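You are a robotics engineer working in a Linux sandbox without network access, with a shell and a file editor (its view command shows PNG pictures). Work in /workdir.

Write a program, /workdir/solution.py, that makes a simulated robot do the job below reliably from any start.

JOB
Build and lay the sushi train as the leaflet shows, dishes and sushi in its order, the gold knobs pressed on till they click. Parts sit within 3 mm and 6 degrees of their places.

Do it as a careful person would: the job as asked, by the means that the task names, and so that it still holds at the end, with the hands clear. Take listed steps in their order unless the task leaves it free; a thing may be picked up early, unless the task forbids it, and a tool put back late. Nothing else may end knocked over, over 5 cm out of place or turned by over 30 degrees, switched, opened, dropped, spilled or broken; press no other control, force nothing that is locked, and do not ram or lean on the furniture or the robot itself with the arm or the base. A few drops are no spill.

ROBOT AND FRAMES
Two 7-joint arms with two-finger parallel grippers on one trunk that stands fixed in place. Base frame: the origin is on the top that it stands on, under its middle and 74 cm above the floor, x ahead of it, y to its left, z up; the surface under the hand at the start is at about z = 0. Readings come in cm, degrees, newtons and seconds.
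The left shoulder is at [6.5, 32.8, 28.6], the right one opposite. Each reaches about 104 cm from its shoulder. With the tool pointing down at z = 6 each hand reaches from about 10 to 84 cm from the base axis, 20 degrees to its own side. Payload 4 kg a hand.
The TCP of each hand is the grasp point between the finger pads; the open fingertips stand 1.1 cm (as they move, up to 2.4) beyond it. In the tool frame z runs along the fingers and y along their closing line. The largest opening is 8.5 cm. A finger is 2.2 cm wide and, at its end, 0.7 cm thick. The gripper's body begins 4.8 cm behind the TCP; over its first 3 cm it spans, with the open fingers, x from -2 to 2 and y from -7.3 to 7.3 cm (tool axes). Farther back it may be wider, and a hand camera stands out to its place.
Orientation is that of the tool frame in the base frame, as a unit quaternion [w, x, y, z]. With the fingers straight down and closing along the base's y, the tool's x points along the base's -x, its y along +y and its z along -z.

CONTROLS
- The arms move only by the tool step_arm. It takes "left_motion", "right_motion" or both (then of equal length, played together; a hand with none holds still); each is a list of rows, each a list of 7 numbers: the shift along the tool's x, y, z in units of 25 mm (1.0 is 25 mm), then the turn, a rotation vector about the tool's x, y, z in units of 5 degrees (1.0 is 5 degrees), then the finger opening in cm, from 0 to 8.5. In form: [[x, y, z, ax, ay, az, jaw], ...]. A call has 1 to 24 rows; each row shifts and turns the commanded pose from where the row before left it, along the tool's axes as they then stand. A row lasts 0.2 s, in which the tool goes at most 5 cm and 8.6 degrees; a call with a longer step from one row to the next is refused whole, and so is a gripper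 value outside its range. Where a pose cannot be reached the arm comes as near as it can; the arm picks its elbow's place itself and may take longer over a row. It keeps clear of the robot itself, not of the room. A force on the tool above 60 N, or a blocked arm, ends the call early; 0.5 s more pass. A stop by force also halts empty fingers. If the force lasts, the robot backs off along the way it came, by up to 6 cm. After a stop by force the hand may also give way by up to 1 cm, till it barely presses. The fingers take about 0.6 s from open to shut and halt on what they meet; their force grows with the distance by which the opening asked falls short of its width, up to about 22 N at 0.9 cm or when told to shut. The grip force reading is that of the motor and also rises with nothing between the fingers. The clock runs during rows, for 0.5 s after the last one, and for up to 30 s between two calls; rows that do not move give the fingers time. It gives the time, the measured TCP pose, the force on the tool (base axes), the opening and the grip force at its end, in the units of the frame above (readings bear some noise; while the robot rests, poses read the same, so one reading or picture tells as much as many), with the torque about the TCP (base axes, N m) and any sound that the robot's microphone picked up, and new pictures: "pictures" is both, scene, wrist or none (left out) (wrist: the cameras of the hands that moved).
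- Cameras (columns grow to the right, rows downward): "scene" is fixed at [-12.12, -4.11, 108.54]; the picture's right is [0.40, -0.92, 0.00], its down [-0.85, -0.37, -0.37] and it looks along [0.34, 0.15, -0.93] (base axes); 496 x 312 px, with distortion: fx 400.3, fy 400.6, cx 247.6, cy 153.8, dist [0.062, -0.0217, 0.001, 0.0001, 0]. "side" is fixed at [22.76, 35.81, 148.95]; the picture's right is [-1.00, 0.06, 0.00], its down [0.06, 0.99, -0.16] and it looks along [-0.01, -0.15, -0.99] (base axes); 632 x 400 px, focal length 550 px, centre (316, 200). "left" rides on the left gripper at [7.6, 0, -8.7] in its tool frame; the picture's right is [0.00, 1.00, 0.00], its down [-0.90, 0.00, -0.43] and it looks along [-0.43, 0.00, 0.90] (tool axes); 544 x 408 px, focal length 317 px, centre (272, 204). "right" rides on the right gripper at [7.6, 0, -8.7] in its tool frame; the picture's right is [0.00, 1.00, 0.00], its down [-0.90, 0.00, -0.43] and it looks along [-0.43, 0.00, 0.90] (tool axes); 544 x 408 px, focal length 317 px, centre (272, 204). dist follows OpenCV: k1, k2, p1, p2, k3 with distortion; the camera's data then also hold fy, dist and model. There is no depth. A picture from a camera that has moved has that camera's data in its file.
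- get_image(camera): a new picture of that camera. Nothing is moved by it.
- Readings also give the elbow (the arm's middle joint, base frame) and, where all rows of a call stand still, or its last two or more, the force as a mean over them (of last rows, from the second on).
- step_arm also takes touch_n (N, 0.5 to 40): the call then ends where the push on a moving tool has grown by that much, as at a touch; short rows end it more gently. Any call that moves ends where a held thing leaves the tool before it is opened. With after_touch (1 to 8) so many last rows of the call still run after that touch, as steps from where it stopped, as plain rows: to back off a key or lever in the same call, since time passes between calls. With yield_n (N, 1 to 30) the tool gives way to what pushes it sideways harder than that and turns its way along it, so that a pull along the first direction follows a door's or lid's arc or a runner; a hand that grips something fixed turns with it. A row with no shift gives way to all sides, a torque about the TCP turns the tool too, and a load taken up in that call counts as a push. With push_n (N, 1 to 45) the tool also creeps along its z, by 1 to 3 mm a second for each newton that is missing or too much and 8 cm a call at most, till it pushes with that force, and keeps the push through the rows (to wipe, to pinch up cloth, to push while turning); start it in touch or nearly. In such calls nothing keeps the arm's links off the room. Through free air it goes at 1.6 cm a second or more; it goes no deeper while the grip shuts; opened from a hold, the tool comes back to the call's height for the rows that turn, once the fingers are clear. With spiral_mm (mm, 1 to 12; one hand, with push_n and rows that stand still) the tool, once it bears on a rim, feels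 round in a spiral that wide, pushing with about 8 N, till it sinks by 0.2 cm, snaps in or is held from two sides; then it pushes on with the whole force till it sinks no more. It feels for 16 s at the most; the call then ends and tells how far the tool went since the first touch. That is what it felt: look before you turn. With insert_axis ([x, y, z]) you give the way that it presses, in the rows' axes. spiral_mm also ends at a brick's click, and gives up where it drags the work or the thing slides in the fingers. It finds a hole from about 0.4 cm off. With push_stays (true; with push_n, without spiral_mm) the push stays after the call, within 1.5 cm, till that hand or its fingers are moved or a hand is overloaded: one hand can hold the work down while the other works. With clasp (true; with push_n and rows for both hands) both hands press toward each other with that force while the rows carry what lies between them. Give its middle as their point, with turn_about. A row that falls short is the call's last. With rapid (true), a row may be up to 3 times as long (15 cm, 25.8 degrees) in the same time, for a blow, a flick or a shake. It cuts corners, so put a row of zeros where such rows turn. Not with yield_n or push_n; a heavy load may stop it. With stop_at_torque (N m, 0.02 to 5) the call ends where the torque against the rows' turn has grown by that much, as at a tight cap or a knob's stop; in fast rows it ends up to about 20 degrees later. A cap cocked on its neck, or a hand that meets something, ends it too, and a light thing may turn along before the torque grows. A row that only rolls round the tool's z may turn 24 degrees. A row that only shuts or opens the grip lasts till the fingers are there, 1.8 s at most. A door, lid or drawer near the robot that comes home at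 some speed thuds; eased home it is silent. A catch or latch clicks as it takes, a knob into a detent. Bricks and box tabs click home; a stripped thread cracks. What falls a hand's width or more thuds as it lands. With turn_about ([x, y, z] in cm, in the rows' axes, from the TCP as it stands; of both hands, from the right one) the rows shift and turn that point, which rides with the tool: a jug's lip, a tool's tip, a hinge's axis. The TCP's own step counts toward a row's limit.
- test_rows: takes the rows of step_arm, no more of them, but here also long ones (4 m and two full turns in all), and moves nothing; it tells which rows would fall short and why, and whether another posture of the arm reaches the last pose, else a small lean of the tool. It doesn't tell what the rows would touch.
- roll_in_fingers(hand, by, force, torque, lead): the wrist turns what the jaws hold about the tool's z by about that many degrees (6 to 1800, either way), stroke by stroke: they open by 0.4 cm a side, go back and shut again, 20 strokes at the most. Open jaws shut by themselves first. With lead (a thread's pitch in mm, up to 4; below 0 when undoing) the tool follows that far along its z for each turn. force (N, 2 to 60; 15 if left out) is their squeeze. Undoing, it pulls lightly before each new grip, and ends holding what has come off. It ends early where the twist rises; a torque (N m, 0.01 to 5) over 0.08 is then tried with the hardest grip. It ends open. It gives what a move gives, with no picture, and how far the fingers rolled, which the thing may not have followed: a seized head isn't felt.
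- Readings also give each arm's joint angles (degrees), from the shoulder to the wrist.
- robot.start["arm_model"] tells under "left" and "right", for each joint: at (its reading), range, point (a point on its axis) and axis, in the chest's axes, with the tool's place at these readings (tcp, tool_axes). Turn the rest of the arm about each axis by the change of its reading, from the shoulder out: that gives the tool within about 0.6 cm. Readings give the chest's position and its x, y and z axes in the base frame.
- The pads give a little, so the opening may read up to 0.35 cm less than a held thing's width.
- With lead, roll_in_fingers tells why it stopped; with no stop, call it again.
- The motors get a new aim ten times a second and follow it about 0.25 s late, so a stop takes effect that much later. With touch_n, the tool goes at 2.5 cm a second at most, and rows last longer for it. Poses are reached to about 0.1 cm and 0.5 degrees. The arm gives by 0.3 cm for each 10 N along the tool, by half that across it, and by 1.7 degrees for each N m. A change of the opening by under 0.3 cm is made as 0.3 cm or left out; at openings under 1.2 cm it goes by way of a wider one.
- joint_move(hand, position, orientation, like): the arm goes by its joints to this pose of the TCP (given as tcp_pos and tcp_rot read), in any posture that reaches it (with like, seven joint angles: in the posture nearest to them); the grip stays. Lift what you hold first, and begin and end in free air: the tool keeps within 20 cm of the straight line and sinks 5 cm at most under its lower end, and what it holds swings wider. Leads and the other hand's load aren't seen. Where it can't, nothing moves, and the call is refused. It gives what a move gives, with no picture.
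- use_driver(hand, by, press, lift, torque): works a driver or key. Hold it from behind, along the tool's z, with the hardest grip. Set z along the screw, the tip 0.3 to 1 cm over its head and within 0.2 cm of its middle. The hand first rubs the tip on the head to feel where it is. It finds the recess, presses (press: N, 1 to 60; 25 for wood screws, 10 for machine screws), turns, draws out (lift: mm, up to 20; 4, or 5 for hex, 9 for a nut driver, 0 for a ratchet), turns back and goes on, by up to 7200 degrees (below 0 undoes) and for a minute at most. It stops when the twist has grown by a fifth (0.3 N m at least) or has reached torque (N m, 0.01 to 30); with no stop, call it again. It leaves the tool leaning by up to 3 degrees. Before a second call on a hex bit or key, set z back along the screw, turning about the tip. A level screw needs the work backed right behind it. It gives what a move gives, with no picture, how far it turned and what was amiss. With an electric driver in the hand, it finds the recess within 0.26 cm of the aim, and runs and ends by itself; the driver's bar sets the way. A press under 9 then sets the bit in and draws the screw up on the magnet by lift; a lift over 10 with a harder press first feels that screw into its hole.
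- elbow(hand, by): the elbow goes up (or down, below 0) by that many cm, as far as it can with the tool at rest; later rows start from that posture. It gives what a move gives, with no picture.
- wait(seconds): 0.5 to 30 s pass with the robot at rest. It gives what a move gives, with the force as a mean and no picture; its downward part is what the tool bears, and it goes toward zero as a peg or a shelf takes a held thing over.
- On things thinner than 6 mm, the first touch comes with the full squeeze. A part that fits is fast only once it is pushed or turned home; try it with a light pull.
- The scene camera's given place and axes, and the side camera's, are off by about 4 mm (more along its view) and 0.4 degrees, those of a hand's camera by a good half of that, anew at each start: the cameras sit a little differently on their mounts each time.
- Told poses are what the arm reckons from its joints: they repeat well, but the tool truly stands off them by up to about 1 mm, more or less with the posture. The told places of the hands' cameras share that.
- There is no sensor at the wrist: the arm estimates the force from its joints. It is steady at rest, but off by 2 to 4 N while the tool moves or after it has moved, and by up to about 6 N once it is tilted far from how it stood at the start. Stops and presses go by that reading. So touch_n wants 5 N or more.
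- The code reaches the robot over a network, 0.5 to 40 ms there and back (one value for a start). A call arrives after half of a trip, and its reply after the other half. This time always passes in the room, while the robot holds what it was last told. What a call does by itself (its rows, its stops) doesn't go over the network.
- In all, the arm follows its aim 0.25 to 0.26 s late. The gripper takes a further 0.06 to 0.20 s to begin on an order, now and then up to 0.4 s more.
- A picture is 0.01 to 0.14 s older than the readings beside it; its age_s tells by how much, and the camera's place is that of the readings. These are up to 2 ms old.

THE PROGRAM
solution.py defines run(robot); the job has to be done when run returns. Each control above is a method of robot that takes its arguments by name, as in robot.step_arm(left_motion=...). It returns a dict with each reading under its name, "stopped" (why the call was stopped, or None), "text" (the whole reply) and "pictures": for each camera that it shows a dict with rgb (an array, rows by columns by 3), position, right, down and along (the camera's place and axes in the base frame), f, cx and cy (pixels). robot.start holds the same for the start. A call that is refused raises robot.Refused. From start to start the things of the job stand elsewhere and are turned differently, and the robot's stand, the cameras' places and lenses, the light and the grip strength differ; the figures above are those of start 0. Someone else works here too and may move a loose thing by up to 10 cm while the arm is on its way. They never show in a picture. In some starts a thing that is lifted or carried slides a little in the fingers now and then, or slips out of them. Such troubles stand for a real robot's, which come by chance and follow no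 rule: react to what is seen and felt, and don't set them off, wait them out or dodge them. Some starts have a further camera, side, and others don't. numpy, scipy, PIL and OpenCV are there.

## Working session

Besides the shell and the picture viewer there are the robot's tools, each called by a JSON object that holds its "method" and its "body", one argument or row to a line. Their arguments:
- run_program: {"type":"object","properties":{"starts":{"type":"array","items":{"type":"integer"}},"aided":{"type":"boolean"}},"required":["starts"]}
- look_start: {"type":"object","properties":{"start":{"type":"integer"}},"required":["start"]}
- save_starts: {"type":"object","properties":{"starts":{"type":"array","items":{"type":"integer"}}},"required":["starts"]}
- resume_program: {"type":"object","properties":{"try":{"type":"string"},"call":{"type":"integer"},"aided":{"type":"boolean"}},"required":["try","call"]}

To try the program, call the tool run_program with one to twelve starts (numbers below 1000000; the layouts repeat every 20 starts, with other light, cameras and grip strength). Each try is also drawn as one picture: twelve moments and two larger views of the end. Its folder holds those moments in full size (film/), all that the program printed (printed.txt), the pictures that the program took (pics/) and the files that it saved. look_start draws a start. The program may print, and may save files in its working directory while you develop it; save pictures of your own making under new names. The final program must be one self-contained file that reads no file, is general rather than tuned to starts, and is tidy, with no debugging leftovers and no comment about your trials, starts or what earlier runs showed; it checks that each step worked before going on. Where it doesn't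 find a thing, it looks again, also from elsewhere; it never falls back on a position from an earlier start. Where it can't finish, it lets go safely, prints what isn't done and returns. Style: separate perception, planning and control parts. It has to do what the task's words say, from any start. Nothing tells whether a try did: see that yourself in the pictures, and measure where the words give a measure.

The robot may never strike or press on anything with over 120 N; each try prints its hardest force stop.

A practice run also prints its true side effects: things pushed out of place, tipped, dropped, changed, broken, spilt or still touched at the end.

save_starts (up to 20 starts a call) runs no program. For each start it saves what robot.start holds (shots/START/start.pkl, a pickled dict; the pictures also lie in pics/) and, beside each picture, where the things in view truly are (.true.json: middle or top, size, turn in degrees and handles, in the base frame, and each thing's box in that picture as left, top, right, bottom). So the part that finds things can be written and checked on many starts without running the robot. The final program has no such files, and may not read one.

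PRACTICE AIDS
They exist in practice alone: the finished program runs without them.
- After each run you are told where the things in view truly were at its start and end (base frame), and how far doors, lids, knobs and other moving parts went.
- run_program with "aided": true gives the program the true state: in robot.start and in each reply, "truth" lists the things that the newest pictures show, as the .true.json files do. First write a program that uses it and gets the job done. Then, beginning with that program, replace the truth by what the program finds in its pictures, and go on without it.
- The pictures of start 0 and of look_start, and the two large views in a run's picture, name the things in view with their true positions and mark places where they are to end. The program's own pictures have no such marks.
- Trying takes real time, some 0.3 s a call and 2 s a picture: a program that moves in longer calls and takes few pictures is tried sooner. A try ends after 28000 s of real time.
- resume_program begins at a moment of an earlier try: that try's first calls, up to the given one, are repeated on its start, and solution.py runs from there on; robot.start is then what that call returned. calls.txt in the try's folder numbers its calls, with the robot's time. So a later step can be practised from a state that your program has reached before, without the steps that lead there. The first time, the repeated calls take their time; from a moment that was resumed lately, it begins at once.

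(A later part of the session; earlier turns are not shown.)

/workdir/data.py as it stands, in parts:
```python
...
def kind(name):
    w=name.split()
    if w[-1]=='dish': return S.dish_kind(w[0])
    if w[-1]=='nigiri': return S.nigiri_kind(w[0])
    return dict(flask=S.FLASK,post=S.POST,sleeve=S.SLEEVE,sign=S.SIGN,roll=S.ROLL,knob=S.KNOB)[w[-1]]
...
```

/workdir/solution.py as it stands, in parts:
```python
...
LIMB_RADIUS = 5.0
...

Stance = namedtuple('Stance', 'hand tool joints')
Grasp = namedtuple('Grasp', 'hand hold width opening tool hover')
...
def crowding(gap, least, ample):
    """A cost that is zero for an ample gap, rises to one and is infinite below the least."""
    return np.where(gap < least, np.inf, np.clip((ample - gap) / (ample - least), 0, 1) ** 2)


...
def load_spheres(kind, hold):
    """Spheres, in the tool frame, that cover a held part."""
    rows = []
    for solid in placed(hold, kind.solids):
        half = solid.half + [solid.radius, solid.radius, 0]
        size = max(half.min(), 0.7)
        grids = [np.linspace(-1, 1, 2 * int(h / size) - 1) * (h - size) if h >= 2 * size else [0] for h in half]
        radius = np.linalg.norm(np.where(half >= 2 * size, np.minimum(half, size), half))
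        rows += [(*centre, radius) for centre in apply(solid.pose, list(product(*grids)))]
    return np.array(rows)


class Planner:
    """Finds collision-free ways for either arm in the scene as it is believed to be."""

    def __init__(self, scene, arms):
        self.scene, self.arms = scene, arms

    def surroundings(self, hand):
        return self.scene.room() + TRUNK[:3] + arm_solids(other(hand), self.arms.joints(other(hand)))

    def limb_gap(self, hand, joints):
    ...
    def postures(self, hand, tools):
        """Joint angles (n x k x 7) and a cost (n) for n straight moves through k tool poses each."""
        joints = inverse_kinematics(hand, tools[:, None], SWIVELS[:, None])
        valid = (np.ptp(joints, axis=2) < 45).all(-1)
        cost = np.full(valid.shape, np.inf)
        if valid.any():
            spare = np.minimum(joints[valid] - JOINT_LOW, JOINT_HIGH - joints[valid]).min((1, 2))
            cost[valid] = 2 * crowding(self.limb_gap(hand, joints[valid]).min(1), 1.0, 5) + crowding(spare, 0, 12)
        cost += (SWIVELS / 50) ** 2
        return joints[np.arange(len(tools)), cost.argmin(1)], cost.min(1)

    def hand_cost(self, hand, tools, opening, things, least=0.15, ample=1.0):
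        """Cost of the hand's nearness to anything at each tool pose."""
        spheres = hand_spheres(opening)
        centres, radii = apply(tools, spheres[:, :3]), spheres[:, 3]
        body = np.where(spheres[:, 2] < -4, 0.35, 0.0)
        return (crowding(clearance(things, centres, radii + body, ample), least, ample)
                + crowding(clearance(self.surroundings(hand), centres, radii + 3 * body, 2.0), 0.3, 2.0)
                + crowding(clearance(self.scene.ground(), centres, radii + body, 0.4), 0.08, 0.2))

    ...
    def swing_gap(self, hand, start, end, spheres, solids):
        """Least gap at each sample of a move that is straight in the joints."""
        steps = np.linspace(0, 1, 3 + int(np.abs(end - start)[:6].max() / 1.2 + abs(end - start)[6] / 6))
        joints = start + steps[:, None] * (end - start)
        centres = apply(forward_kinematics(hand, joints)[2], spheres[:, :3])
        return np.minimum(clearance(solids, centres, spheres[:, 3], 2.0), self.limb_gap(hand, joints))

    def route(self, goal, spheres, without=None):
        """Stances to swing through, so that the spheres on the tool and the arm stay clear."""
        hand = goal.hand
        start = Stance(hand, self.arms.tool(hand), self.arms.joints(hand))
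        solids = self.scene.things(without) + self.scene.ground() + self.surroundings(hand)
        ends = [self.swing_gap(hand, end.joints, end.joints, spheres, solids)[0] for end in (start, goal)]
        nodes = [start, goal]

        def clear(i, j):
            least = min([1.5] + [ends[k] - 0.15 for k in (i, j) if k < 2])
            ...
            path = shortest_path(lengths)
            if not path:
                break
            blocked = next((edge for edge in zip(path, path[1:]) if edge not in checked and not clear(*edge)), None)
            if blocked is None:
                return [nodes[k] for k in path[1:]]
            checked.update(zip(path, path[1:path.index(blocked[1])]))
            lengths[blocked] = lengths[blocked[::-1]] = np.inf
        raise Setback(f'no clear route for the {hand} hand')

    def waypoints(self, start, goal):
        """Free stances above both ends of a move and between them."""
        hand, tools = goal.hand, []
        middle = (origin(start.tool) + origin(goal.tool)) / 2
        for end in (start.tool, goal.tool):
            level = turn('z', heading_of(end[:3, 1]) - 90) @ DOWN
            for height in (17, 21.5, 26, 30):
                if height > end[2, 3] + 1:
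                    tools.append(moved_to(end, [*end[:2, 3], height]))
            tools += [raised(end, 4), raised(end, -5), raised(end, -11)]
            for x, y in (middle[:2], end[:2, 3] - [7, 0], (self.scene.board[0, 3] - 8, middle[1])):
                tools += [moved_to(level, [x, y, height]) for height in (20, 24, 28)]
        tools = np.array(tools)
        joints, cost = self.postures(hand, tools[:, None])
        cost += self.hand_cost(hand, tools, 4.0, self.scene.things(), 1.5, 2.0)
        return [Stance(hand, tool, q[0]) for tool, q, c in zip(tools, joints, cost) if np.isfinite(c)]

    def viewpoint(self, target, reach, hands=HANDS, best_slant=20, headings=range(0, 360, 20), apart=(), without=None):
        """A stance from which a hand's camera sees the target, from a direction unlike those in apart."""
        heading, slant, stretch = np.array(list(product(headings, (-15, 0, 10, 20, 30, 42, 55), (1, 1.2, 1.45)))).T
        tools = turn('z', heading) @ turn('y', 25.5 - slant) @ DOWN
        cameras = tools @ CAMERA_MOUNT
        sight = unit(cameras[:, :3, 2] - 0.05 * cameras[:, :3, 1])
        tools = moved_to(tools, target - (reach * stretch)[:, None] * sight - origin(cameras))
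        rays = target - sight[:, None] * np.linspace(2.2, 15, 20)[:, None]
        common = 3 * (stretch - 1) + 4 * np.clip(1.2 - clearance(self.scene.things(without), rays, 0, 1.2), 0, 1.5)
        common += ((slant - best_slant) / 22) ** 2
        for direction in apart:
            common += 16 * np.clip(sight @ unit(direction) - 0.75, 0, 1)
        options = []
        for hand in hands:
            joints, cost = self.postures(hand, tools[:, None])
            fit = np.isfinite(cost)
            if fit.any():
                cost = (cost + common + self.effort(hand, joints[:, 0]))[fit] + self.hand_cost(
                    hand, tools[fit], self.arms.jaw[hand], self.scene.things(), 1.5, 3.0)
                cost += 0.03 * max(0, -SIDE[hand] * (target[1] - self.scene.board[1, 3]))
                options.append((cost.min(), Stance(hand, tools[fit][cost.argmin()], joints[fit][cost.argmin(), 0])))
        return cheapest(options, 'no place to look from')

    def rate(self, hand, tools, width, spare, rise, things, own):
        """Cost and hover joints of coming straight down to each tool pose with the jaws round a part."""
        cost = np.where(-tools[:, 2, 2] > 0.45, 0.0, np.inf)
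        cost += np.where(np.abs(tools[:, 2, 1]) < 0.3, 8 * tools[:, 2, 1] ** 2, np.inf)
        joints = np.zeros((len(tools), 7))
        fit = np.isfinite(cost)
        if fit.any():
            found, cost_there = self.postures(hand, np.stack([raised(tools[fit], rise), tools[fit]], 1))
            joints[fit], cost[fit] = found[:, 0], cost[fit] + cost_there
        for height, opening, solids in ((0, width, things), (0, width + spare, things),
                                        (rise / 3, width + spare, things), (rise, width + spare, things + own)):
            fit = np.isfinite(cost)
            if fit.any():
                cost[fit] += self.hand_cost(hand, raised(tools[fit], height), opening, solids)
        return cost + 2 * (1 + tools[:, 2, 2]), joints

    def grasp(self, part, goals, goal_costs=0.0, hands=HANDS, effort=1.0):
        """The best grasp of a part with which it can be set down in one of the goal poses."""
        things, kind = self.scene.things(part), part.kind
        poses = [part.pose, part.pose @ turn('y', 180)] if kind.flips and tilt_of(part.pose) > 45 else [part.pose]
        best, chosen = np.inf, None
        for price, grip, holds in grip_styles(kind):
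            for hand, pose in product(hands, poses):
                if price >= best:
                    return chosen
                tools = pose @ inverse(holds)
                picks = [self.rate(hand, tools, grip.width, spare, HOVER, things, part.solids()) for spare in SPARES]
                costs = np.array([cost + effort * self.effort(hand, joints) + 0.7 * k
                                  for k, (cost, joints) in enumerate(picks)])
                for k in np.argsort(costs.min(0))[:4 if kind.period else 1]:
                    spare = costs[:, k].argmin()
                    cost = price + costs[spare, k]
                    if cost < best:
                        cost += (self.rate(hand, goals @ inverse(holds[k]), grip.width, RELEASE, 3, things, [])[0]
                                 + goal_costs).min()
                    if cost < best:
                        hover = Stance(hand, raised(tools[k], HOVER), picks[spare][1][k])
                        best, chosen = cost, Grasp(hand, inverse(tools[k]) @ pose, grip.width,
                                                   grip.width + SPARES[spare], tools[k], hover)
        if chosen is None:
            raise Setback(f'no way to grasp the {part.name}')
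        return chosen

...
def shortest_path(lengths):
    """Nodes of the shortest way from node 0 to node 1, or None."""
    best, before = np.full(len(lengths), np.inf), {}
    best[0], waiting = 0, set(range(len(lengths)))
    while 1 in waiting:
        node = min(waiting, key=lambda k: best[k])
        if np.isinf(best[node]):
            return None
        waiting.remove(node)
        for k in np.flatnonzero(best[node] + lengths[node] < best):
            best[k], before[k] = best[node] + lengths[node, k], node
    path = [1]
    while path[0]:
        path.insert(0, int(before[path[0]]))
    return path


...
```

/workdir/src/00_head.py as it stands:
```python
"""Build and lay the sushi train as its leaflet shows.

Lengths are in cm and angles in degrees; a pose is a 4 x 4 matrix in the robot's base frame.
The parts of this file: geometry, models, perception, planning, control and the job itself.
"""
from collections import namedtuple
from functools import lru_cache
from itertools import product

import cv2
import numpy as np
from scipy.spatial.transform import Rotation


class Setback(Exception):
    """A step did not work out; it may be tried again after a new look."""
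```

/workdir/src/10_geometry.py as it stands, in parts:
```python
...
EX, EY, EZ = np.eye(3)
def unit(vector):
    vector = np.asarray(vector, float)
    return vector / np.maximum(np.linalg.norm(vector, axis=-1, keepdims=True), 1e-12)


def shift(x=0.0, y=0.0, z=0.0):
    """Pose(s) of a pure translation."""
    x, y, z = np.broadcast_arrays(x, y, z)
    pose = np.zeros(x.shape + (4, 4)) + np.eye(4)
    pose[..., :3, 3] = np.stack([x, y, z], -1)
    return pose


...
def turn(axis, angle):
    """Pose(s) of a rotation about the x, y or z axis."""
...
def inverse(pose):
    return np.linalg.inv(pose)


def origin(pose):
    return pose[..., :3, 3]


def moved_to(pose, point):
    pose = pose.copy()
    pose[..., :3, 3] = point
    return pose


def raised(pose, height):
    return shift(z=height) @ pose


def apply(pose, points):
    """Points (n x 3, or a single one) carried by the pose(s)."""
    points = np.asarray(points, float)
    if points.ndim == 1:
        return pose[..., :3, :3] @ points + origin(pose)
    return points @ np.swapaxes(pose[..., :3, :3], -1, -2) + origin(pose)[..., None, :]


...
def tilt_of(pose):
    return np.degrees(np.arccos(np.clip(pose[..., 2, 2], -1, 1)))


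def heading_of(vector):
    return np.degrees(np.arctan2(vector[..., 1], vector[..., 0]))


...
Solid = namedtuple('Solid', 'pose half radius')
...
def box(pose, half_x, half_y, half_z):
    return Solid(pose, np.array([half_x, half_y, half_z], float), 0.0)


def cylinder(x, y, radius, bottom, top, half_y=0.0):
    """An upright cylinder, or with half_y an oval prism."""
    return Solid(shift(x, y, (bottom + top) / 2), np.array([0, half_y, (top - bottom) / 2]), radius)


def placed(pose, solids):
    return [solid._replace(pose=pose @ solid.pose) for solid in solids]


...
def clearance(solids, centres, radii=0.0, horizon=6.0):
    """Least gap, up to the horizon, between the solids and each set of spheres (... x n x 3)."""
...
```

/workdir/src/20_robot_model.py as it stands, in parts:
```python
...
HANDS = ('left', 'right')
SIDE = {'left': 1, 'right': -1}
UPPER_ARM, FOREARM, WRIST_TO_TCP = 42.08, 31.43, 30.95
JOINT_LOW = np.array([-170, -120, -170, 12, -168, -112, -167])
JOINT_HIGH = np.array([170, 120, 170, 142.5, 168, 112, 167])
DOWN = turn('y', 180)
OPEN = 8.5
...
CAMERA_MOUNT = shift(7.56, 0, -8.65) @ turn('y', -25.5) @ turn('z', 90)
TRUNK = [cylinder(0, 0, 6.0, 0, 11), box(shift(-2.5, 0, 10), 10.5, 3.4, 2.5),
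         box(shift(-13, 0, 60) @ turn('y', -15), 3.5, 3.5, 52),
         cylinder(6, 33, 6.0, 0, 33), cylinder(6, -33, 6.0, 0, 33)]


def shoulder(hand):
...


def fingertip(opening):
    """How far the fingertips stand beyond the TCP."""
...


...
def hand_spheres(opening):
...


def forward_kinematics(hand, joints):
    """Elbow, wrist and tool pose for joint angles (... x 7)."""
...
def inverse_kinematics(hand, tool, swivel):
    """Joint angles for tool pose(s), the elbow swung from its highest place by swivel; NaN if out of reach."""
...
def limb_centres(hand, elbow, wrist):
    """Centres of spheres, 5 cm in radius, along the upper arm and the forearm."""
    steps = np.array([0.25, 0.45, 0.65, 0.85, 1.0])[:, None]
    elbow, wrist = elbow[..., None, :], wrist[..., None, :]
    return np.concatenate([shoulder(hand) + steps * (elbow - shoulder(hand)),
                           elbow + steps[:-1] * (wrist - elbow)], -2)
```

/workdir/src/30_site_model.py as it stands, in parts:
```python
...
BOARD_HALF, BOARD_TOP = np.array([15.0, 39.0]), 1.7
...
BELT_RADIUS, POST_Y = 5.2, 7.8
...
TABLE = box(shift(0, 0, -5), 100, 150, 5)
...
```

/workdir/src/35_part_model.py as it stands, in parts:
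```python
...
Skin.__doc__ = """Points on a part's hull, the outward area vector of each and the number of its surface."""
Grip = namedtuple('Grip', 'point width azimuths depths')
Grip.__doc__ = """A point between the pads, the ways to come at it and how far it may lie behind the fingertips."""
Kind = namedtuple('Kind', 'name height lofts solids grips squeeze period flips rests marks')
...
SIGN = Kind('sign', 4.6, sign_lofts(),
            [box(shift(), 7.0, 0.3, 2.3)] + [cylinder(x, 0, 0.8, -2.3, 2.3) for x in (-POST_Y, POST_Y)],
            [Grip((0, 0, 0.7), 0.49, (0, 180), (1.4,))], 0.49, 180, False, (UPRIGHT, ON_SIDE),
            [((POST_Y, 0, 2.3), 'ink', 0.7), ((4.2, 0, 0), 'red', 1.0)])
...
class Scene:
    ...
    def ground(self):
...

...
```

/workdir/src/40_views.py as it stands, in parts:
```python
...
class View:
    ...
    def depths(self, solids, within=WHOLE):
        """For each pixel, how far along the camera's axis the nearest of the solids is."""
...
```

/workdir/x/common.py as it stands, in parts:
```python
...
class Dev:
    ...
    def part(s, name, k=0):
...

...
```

```bash
cd /workdir && mkdir -p old/src1 && cp src/*.py old/src1/ && cat >> src/20_robot_model.py <<'E'


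def folding_gap(hand, elbow, tool):
    """The gap between a hand and its own upper arm and mount."""
    spheres = hand_spheres(OPEN)
    spheres = spheres[spheres[:, 3] > 1]
    centres, upper = apply(tool, spheres[:, :3]), (elbow - shoulder(hand))[..., None, :]
    offsets = centres - shoulder(hand)
    along = np.clip((offsets * upper).sum(-1, keepdims=True) / UPPER_ARM ** 2, 0, 1)
    gaps = np.linalg.norm(offsets - along * upper, axis=-1) - LIMB_RADIUS - spheres[:, 3]
    return np.minimum(gaps.min(-1), clearance(MOUNTS, centres, spheres[:, 3], 8.0))


def rod(start, end, radius):
    """A cylinder that holds the capsule between two points."""
    axis = unit(end - start)
    across = unit(np.cross(axis, EX if abs(axis[0]) < 0.9 else EY))
    pose = shift(*(start + end) / 2)
    pose[:3, :3] = np.stack([across, np.cross(axis, across), axis], 1)
    return Solid(pose, np.array([0, 0, np.linalg.norm(end - start) / 2 + radius]), radius)


def arm_solids(hand, joints):
    """Solids round an arm and its hand, the upper arm first."""
    elbow, wrist, tool = forward_kinematics(hand, joints)
    return [rod(shoulder(hand), elbow, 5.5), rod(elbow, wrist, 5.5), rod(wrist, apply(tool, [0, 0, -12]), 5.0),
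            box(tool @ shift(0, 0, -4), 2.2, 7.3, 6.5), box(tool @ shift(6, 0, -14), 4.6, 4.5, 6.5)]
E
python3 - <<'E'
import re
p='/workdir/src/20_robot_model.py'; s=open(p).read()
s=s.replace("""         box(shift(-13, 0, 60) @ turn('y', -15), 3.5, 3.5, 52),
         cylinder(6, 33, 6.0, 0, 33), cylinder(6, -33, 6.0, 0, 33)]
""","""         box(shift(-13, 0, 60) @ turn('y', -15), 3.5, 3.5, 52)]
MOUNTS = [cylinder(6, 33, 6.0, 0, 33), cylinder(6, -33, 6.0, 0, 33)]


def other(hand):
    return HANDS[1 - HANDS.index(hand)]
""")
s=s.replace("UPPER_ARM, FOREARM, WRIST_TO_TCP = 42.08, 31.43, 30.95","UPPER_ARM, FOREARM, WRIST_TO_TCP, LIMB_RADIUS = 42.08, 31.43, 30.95, 5.0")
s=s.replace('"""Centres of spheres, 5 cm in radius, along the upper arm and the forearm."""','"""Centres of spheres that cover the upper arm and the forearm."""')
open(p,'w').write(s)

p='/workdir/src/35_part_model.py'; s=open(p).read()
s=s.replace("""Grip = namedtuple('Grip', 'point width azimuths depths')
Grip.__doc__ = \"\"\"A point between the pads, the ways to come at it and how far it may lie behind the fingertips.\"\"\"""",
"""Grip = namedtuple('Grip', 'frame width azimuths depths')
Grip.__doc__ = \"\"\"A point between the pads, the turns about its z at which the pads may close along its y,
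and how far it may lie behind the fingertips.\"\"\"""")
s=re.sub(r"Grip\(\(0, 0, (-?[\d.]+)\)",r"Grip(shift(z=\1)",s)
open(p,'w').write(s)
E
cat > src/60_planning.py <<'E'
# ======================================================================================
# Planning: postures, routes, viewpoints and grasps
# ======================================================================================

SWIVELS = np.array([0, -15, 15, -30, 30, -48, 48])
HOVER, SPARES, RELEASE = 5.0, (1.6, 0.7), 0.7

Stance = namedtuple('Stance', 'hand tool joints')
Grasp = namedtuple('Grasp', 'part hand hold width opening hover')
Grasp.__doc__ = """hold: the part's pose in the tool frame; hover: the stance from which the hand comes at it."""


def crowding(gap, least, ample):
    """A cost that is zero for an ample gap, rises to one and is infinite below the least."""
    return np.where(gap < least, np.inf, np.clip((ample - gap) / (ample - least), 0, 1) ** 2)


def cheapest(options, complaint):
    """Of pairs of a cost and a choice, the choice that costs least."""
    options = [option for option in options if np.isfinite(option[0])]
    if not options:
        raise NoWay(complaint)
    return min(options, key=lambda option: option[0])[1]


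def shortest_path(lengths):
    """Nodes of the shortest way from node 0 to node 1, or None."""
    best, before = np.full(len(lengths), np.inf), {}
    best[0], waiting = 0, set(range(len(lengths)))
    while 1 in waiting:
        node = min(waiting, key=lambda k: best[k])
        if np.isinf(best[node]):
            return None
        waiting.remove(node)
        for k in np.flatnonzero(best[node] + lengths[node] < best):
            best[k], before[k] = best[node] + lengths[node, k], node
    path = [1]
    while path[0]:
        path.insert(0, int(before[path[0]]))
    return path


def load_spheres(kind, hold):
    """Spheres, in the tool frame, that cover a held part."""
    rows = []
    for solid in placed(hold, kind.solids):
        half = solid.half + [solid.radius, solid.radius, 0]
        size = max(half.min(), 0.7)
        grids = [np.linspace(-1, 1, 2 * int(h / size) - 1) * (h - size) if h >= 2 * size else [0] for h in half]
        radius = np.linalg.norm(np.where(half >= 2 * size, np.minimum(half, size), half))
        rows += [(*centre, radius) for centre in apply(solid.pose, list(product(*grids)))]
    return np.array(rows)


def gripping(grip, azimuth, pitch, offset, depth):
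    """The tool's pose(s) in the frame of a part that it grips."""
    return (grip.frame @ turn('z', azimuth) @ turn('y', pitch) @ DOWN
            @ shift(offset, 0, depth - fingertip(grip.width)))


def grip_styles(grip, pose):
    """The ways to use a grip from above, in batches with the plainest first: prices, holds and their styles."""
    rows = np.array(list(product(grip.azimuths, range(-180, 180, 10), (0, -0.5, 0.5), grip.depths)))
    tools = gripping(grip, *rows.T)
    lean, roll = 180 - tilt_of(pose @ tools), np.abs(pose @ tools)[:, 2, 1]
    ranks = np.arange(len(rows)) % len(grip.depths)
    prices = lean / 25 + 8 * roll ** 2 + 2.4 * np.abs(rows[:, 2]) + 0.8 * ranks
    order = [k for k in np.argsort(prices.round(3), kind='stable') if lean[k] < 63 and roll[k] < 0.3]
    batches = [order[k:k + 24] for k in range(0, len(order), 24)]
    return [(prices[batch], inverse(tools[batch]), rows[batch, 1:]) for batch in batches]


def end_grips(kind):
    """Grips across a part's height, for one that lies on its side."""
    if kind is SIGN:
        return [Grip(shift(x) @ turn('x', 90), kind.height, (0, 180), (0.4, 0.1)) for x in (-POST_Y, POST_Y)]
    return [Grip(turn('x', 90), kind.height, (0, 180), (0.35, 0.15))] if kind.height < 6 else []


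def fittings(kind, goal):
    """Placements into a goal pose. A placement gives, for a hold, tool poses and what each of them costs."""
    poses = goal @ turn('z', np.arange(0, 360, kind.period or 15))
    return lambda hold: (poses @ inverse(hold), np.zeros(len(poses)))


class Planner:
    """Finds collision-free ways for either arm in the scene as it is believed to be."""

    def __init__(self, scene, arms, other_joints):
        """other_joints tells, for a hand, how its arm stands while the other one works."""
        self.scene, self.arms, self.other_joints = scene, arms, other_joints

    def surroundings(self, hand):
        joints = self.other_joints(other(hand))
        return self.scene.room() + TRUNK + ([] if joints is None else arm_solids(other(hand), joints))

    def limb_gap(self, hand, joints):
        elbow, wrist, tool = forward_kinematics(hand, joints)
        gap = clearance(self.surroundings(hand) + [TABLE], limb_centres(hand, elbow, wrist), LIMB_RADIUS)
        return np.minimum(gap, folding_gap(hand, elbow, tool) - 1)

    def postures(self, hand, tools):
        """Joint angles (n x k x 7) and a cost (n) for n straight moves through k tool poses each."""
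        joints = inverse_kinematics(hand, tools[:, None], SWIVELS[:, None])
        valid = (np.ptp(joints, axis=2) < 45).all(-1)
        for barred in self.arms.refused[hand]:
            valid &= np.abs(joints[:, :, 0] - barred).max(-1) > 10
        cost = np.full(valid.shape, np.inf)
        if valid.any():
            spare = np.minimum(joints[valid] - JOINT_LOW, JOINT_HIGH - joints[valid]).min((1, 2))
            cost[valid] = 2 * crowding(self.limb_gap(hand, joints[valid]).min(1), 1.0, 5) + crowding(spare, 0, 12)
        cost += (SWIVELS / 50) ** 2
        return joints[np.arange(len(tools)), cost.argmin(1)], cost.min(1)

    def hand_cost(self, hand, tools, opening, things, least=0.15, ample=1.0):
        """Cost of the hand's nearness to anything at each tool pose."""
        spheres = hand_spheres(opening)
        centres, radii = apply(tools, spheres[:, :3]), spheres[:, 3]
        body = np.where(spheres[:, 2] < -4, 0.35, 0.0)
        return (crowding(clearance(things, centres, radii + body, ample), least, ample)
                + crowding(clearance(self.surroundings(hand), centres, radii + 3 * body, 2.0), 0.3, 2.0)
                + crowding(clearance(self.scene.ground(), centres, radii + body, 0.4), 0.08, 0.2))

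    def effort(self, hand, joints):
        return np.abs(joints - self.arms.joints(hand)).max(-1) / 180

    def stance(self, hand, tools):
        """The easiest stance at one of some tool poses."""
        joints, cost = self.postures(hand, tools[:, None])
        return cheapest([(c, Stance(hand, tool, q[0])) for c, tool, q in zip(cost, tools, joints)],
                        f'no posture for the {hand} arm')

    def parking(self, hand):
        places = self.scene.board @ shift(np.array([-3, 1, -7]), 47 * SIDE[hand], 22)
        return self.stance(hand, places @ turn('z', 180) @ DOWN)

    def swing_gap(self, hand, start, end, spheres, solids):
        """Least gap at each sample of a move that is straight in the joints."""
        steps = np.linspace(0, 1, 3 + int(np.abs(end - start)[:6].max() / 1.2 + abs(end - start)[6] / 6))
        joints = start + steps[:, None] * (end - start)
        centres = apply(forward_kinematics(hand, joints)[2], spheres[:, :3])
        return np.minimum(clearance(solids, centres, spheres[:, 3], 2.0), self.limb_gap(hand, joints))

    def route(self, goal, spheres):
        """Stances to swing through, so that the spheres on the tool and the arm stay clear."""
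        hand = goal.hand
        start = Stance(hand, self.arms.tool(hand), self.arms.joints(hand))
        solids = self.scene.things() + self.scene.ground() + self.surroundings(hand)
        ends = [self.swing_gap(hand, end.joints, end.joints, spheres, solids)[0] for end in (start, goal)]
        nodes = [start, goal]

        def clear(i, j):
            least = min([1.5] + [ends[k] - 0.15 for k in (i, j) if k < 2])
            gaps = self.swing_gap(hand, nodes[i].joints, nodes[j].joints, spheres, solids)
            return gaps.min() >= least and np.median(gaps) >= min(least + 0.7, 1.5)

        if clear(0, 1):
            return [goal]
        nodes += self.waypoints(start, goal)
        joints = np.array([node.joints for node in nodes])
        places = np.array([origin(node.tool) for node in nodes])
        lengths = (np.abs(joints[:, None] - joints).max(-1) + 25
                   + np.linalg.norm(places[:, None] - places, axis=-1))
        lengths[0, 1] = lengths[1, 0] = np.inf
        checked = set()
        for _ in range(200):
            path = shortest_path(lengths)
            if not path:
                break
            blocked = next((edge for edge in zip(path, path[1:]) if edge not in checked and not clear(*edge)), None)
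            if blocked is None:
                return [nodes[k] for k in path[1:]]
            checked.update(zip(path, path[1:path.index(blocked[1])]))
            lengths[blocked] = lengths[blocked[::-1]] = np.inf
        self.arms.refused[hand].append(goal.joints)
        raise Setback(f'no clear route for the {hand} hand')

    def waypoints(self, start, goal):
        """Free stances above both ends of a move and between them."""
        hand, tools = goal.hand, []
        middle = (origin(start.tool) + origin(goal.tool)) / 2
        for end in (start.tool, goal.tool):
            level = turn('z', heading_of(end[:3, 1]) - 90) @ DOWN
            tools += [moved_to(end, [*end[:2, 3], z]) for z in (17, 21.5, 26, 30) if z > end[2, 3] + 1]
            tools += [raised(end, 4), raised(end, -5), raised(end, -11)]
            for x, y in (middle[:2], end[:2, 3] - [7, 0], (self.scene.board[0, 3] - 8, middle[1])):
                tools += [moved_to(level, [x, y, height]) for height in (20, 24, 28)]
        tools = np.array(tools)
        joints, cost = self.postures(hand, tools[:, None])
        cost += self.hand_cost(hand, tools, 4.0, self.scene.things(), 1.5, 2.0)
        return [Stance(hand, tool, q[0]) for tool, q, c in zip(tools, joints, cost) if np.isfinite(c)]

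    def viewpoint(self, target, reach, hands=HANDS, best_slant=20, headings=range(0, 360, 20), apart=(), part=None):
        """A stance from which a hand's camera sees the target, from a direction unlike those in apart."""
        heading, slant, stretch = np.array(list(product(headings, (-15, 0, 10, 20, 30, 42, 55), (1, 1.2, 1.45)))).T
        tools = turn('z', heading) @ turn('y', 25.5 - slant) @ DOWN
        cameras = tools @ CAMERA_MOUNT
        sight = unit(cameras[:, :3, 2] - 0.05 * cameras[:, :3, 1])
        tools = moved_to(tools, target - (reach * stretch)[:, None] * sight - origin(cameras))
        rays = target - sight[:, None] * np.linspace(2.2, 15, 20)[:, None]
        common = 3 * (stretch - 1) + 4 * np.clip(1.2 - clearance(self.scene.things(part), rays, 0, 1.2), 0, 1.5)
        common += ((slant - best_slant) / 22) ** 2
        for direction in apart:
            common += 16 * np.clip(sight @ unit(direction) - 0.75, 0, 1)
        options = []
        for hand in hands:
            joints, cost = self.postures(hand, tools[:, None])
            fit = np.isfinite(cost)
            if fit.any():
                cost = (cost + common + self.effort(hand, joints[:, 0]))[fit] + self.hand_cost(
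                    hand, tools[fit], self.arms.jaw[hand], self.scene.things(), 1.5, 3.0)
                cost += self.crossing(hand, target)
                options.append((cost.min(), Stance(hand, tools[fit][cost.argmin()], joints[fit][cost.argmin(), 0])))
        return cheapest(options, 'no place to look from')

    def crossing(self, hand, point):
        """Cost of reaching over to the other hand's side."""
        return 0.04 * max(0, -SIDE[hand] * (point[1] - self.scene.board[1, 3]))

    def descents(self, hand, tools, width, spare, rise, things, own=()):
        """Cost and hover joints of coming straight down to each tool pose with the jaws round a part."""
        joints, cost = self.postures(hand, np.stack([raised(tools, rise), tools], 1))
        for height, opening, solids in ((0, width, things), (0, width + spare, things),
                                        (rise / 3, width + spare, things), (rise, width + spare, [*things, *own])):
            fit = np.isfinite(cost)
            if fit.any():
                cost[fit] += self.hand_cost(hand, raised(tools[fit], height), opening, solids)
        return cost, joints[:, 0]

    def deliveries(self, part, hand, hold, width, placements, rise):
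        """Tool poses that set a held part down, their costs and the joints that hover above them."""
        tools, costs = placements(hold)
        lean = 180 - tilt_of(tools)
        fit = np.isfinite(costs) & (lean < 63)
        if not fit.any():
            return tools[:0], costs[:0], []
        cost, joints = self.descents(hand, tools[fit], width, RELEASE, rise, self.scene.things(part))
        return tools[fit], cost + costs[fit] + (lean[fit] / 45) ** 2, joints

    def delivery(self, grasp, placements, rise):
        """The stance from which a held part is lowered by rise into the best of some placements."""
        tools, costs, joints = self.deliveries(grasp.part, grasp.hand, grasp.hold, grasp.width, placements, rise)
        return cheapest([(cost + self.effort(grasp.hand, q), Stance(grasp.hand, raised(tool, rise), q))
                         for tool, cost, q in zip(tools, costs, joints)], f'no way to set the {grasp.part.name} down')

    def grasp(self, part, grips, placements=None, rise=HOVER):
        """The best grasp of a part that also suits one of the placements."""
        things, options = self.scene.things(part), [(np.inf, None)]
        poses = [part.pose, part.pose @ turn('y', 180)] if part.kind.flips else [part.pose]

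        @lru_cache(maxsize=None)
        def onward_cost(hand, number, *style):
            hold = inverse(gripping(grips[number], grips[number].azimuths[0], *style))
            return min(self.deliveries(part, hand, hold, grips[number].width, placements, rise)[1], default=np.inf)

        batches = [(*batch, number, pose) for number, grip in enumerate(grips) for pose in poses
                   for batch in grip_styles(grip, pose)]
        for (prices, holds, styles, number, pose), hand, spare in product(
                sorted(batches, key=lambda batch: batch[0][0]), HANDS, SPARES):
            width, prices = grips[number].width, prices + self.crossing(hand, origin(pose)) + 0.7 * (spare < 1)
            if prices[0] >= options[-1][0]:
                continue
            tools = pose @ inverse(holds)
            costs, joints = self.descents(hand, tools, width, spare, HOVER, things, part.solids())
            costs = np.nan_to_num(costs + prices + self.effort(hand, joints), nan=np.inf, posinf=np.inf)
            for k in np.argsort(costs):
                if costs[k] < options[-1][0] and placements:
                    costs[k] += onward_cost(hand, number, *styles[k])
                if costs[k] < options[-1][0]:
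                    hover = Stance(hand, raised(tools[k], HOVER), joints[k])
                    options.append((costs[k], Grasp(part, hand, holds[k], width, width + spare, hover)))
        return cheapest(options, f'no way to grasp the {part.name}')

    def free_spots(self, part, near, count=4):
        """Points on the board with the most room round them, and a cost for each."""
        grid = np.array([(x, s * y, BOARD_TOP) for x in range(-11, 12, 2) for y in range(19, 36, 2) for s in (-1, 1)])
        points = apply(self.scene.board, grid)
        room = clearance(self.scene.things(part), points[:, None] + EZ / 2, 0.0, 9.0)
        costs = (9 - room) / 3 + np.linalg.norm(points - near, axis=1) / 25
        costs += np.clip(part.radius + 2 - (BOARD_HALF - np.abs(grid[:, :2])).min(1), 0, 9) / 6
        spots = []
        for k in np.argsort(costs):
            if len(spots) < count and all(np.linalg.norm(points[k] - point) > 6.5 for point, _ in spots):
                spots.append((points[k], costs[k] / 2))
        return spots

    def restings(self, part, near, up=EZ):
        """Placements on a free spot of the board, with about this direction of the part upward."""
        things, spots = self.scene.things(part), self.free_spots(part, near)
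        heading, lean = np.array(list(product(range(0, 360, 30), range(-60, 61, 10)))).T
        turns = turn('z', heading) @ turn('y', lean) @ DOWN
        foot = part.hull[part.hull[:, 2] < part.hull[:, 2].min() + 0.02]
        slack = 0.6 * np.degrees(np.arctan2(foot[:, 1].max(), part.kind.height / 2)) if up[2] > 0.9 else 15

        def placements(hold):
            misses = np.degrees(np.arccos(np.clip((turns @ hold)[:, 2, :3] @ up, -1, 1))) / slack
            poses = np.concatenate([moved_to(turns[misses < 1] @ hold, point) for point, _ in spots])
            costs = np.concatenate([2 * misses[misses < 1] ** 2 + cost for _, cost in spots])
            if len(poses):
                poses = raised(poses, BOARD_TOP - apply(poses, part.hull)[..., 2].min(1))
                points = apply(poses, part.hull[::4])
                costs += crowding(clearance(things, points, 0.0, 3.0), 1.2, 3.0)
                costs[(self.scene.level(points, 1.5) != BOARD_TOP).any(1)] = np.inf
            return poses @ inverse(hold), costs

        return placements

    def righting(self, part):
        """A grasp and placements that stand a part upright on the board or, failing that, bring it into the open."""
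        near, up = origin(part.pose), part.pose[2, :3]
        choices = [(part.kind.grips, EZ)]
        if tilt_of(part.pose) > 150 and part.kind.name != 'dish':
            choices += [(part.kind.grips, EY), (part.kind.grips, EX)]
        choices += [(part.kind.grips, up), (end_grips(part.kind), up)]
        for grips, way in choices:
            placements = self.restings(part, near, way)
            try:
                return self.grasp(part, grips, placements), placements
            except NoWay:
                continue
        raise NoWay(f'no way to grasp the {part.name}')

    def handover(self, grasp):
        """A stance that offers the sign, held by a tube's ends, and the other hand's hold of its panel there."""
        giver, taker, grip = grasp.hand, other(grasp.hand), SIGN.grips[0]
        points = [point for point, _ in self.free_spots(grasp.part, origin(self.arms.tool(giver)))]
        poses = np.array([shift(*point[:2], z) @ turn('z', heading) @ turn('x', roll) for point in points
                          for z in (9, 14) for heading in range(0, 360, 15) for roll in (-45, 45)])
        poses = poses[(poses[:, 1, 2] * SIDE[taker] > 0.5) & ((poses @ inverse(grasp.hold))[:, 2, 2] < -0.5)]
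        things, giving = self.scene.things(), poses @ inverse(grasp.hold)
        joints, common = self.postures(giver, np.stack([giving, giving @ shift(z=-HOVER)], 1))
        common += (self.hand_cost(giver, giving, grasp.opening, things, 1.0, 3.0) + poses[:, 2, 3] / 10
                   + crowding(clearance(things, apply(poses, grasp.part.hull[::4])), 1.5, 3.0))
        options = []
        for azimuth in grip.azimuths:
            hold = inverse(gripping(grip, azimuth, 0, 0, grip.depths[0]))
            taking = poses @ inverse(hold)
            costs = (common + self.postures(taker, np.stack([taking @ shift(z=-HOVER), taking], 1))[1]
                     + self.hand_cost(taker, taking, 3.0, things, 1.0, 3.0))
            options += [(cost, (Stance(giver, tool, q[0]), hold)) for cost, tool, q in zip(costs, giving, joints)]
        return cheapest(options, 'no place to hand the sign over')
E
cat >> src/00_head.py <<'E'


class NoWay(Setback):
    """Nothing can be planned with things standing as they do."""
E
```

```text
(no output)
```

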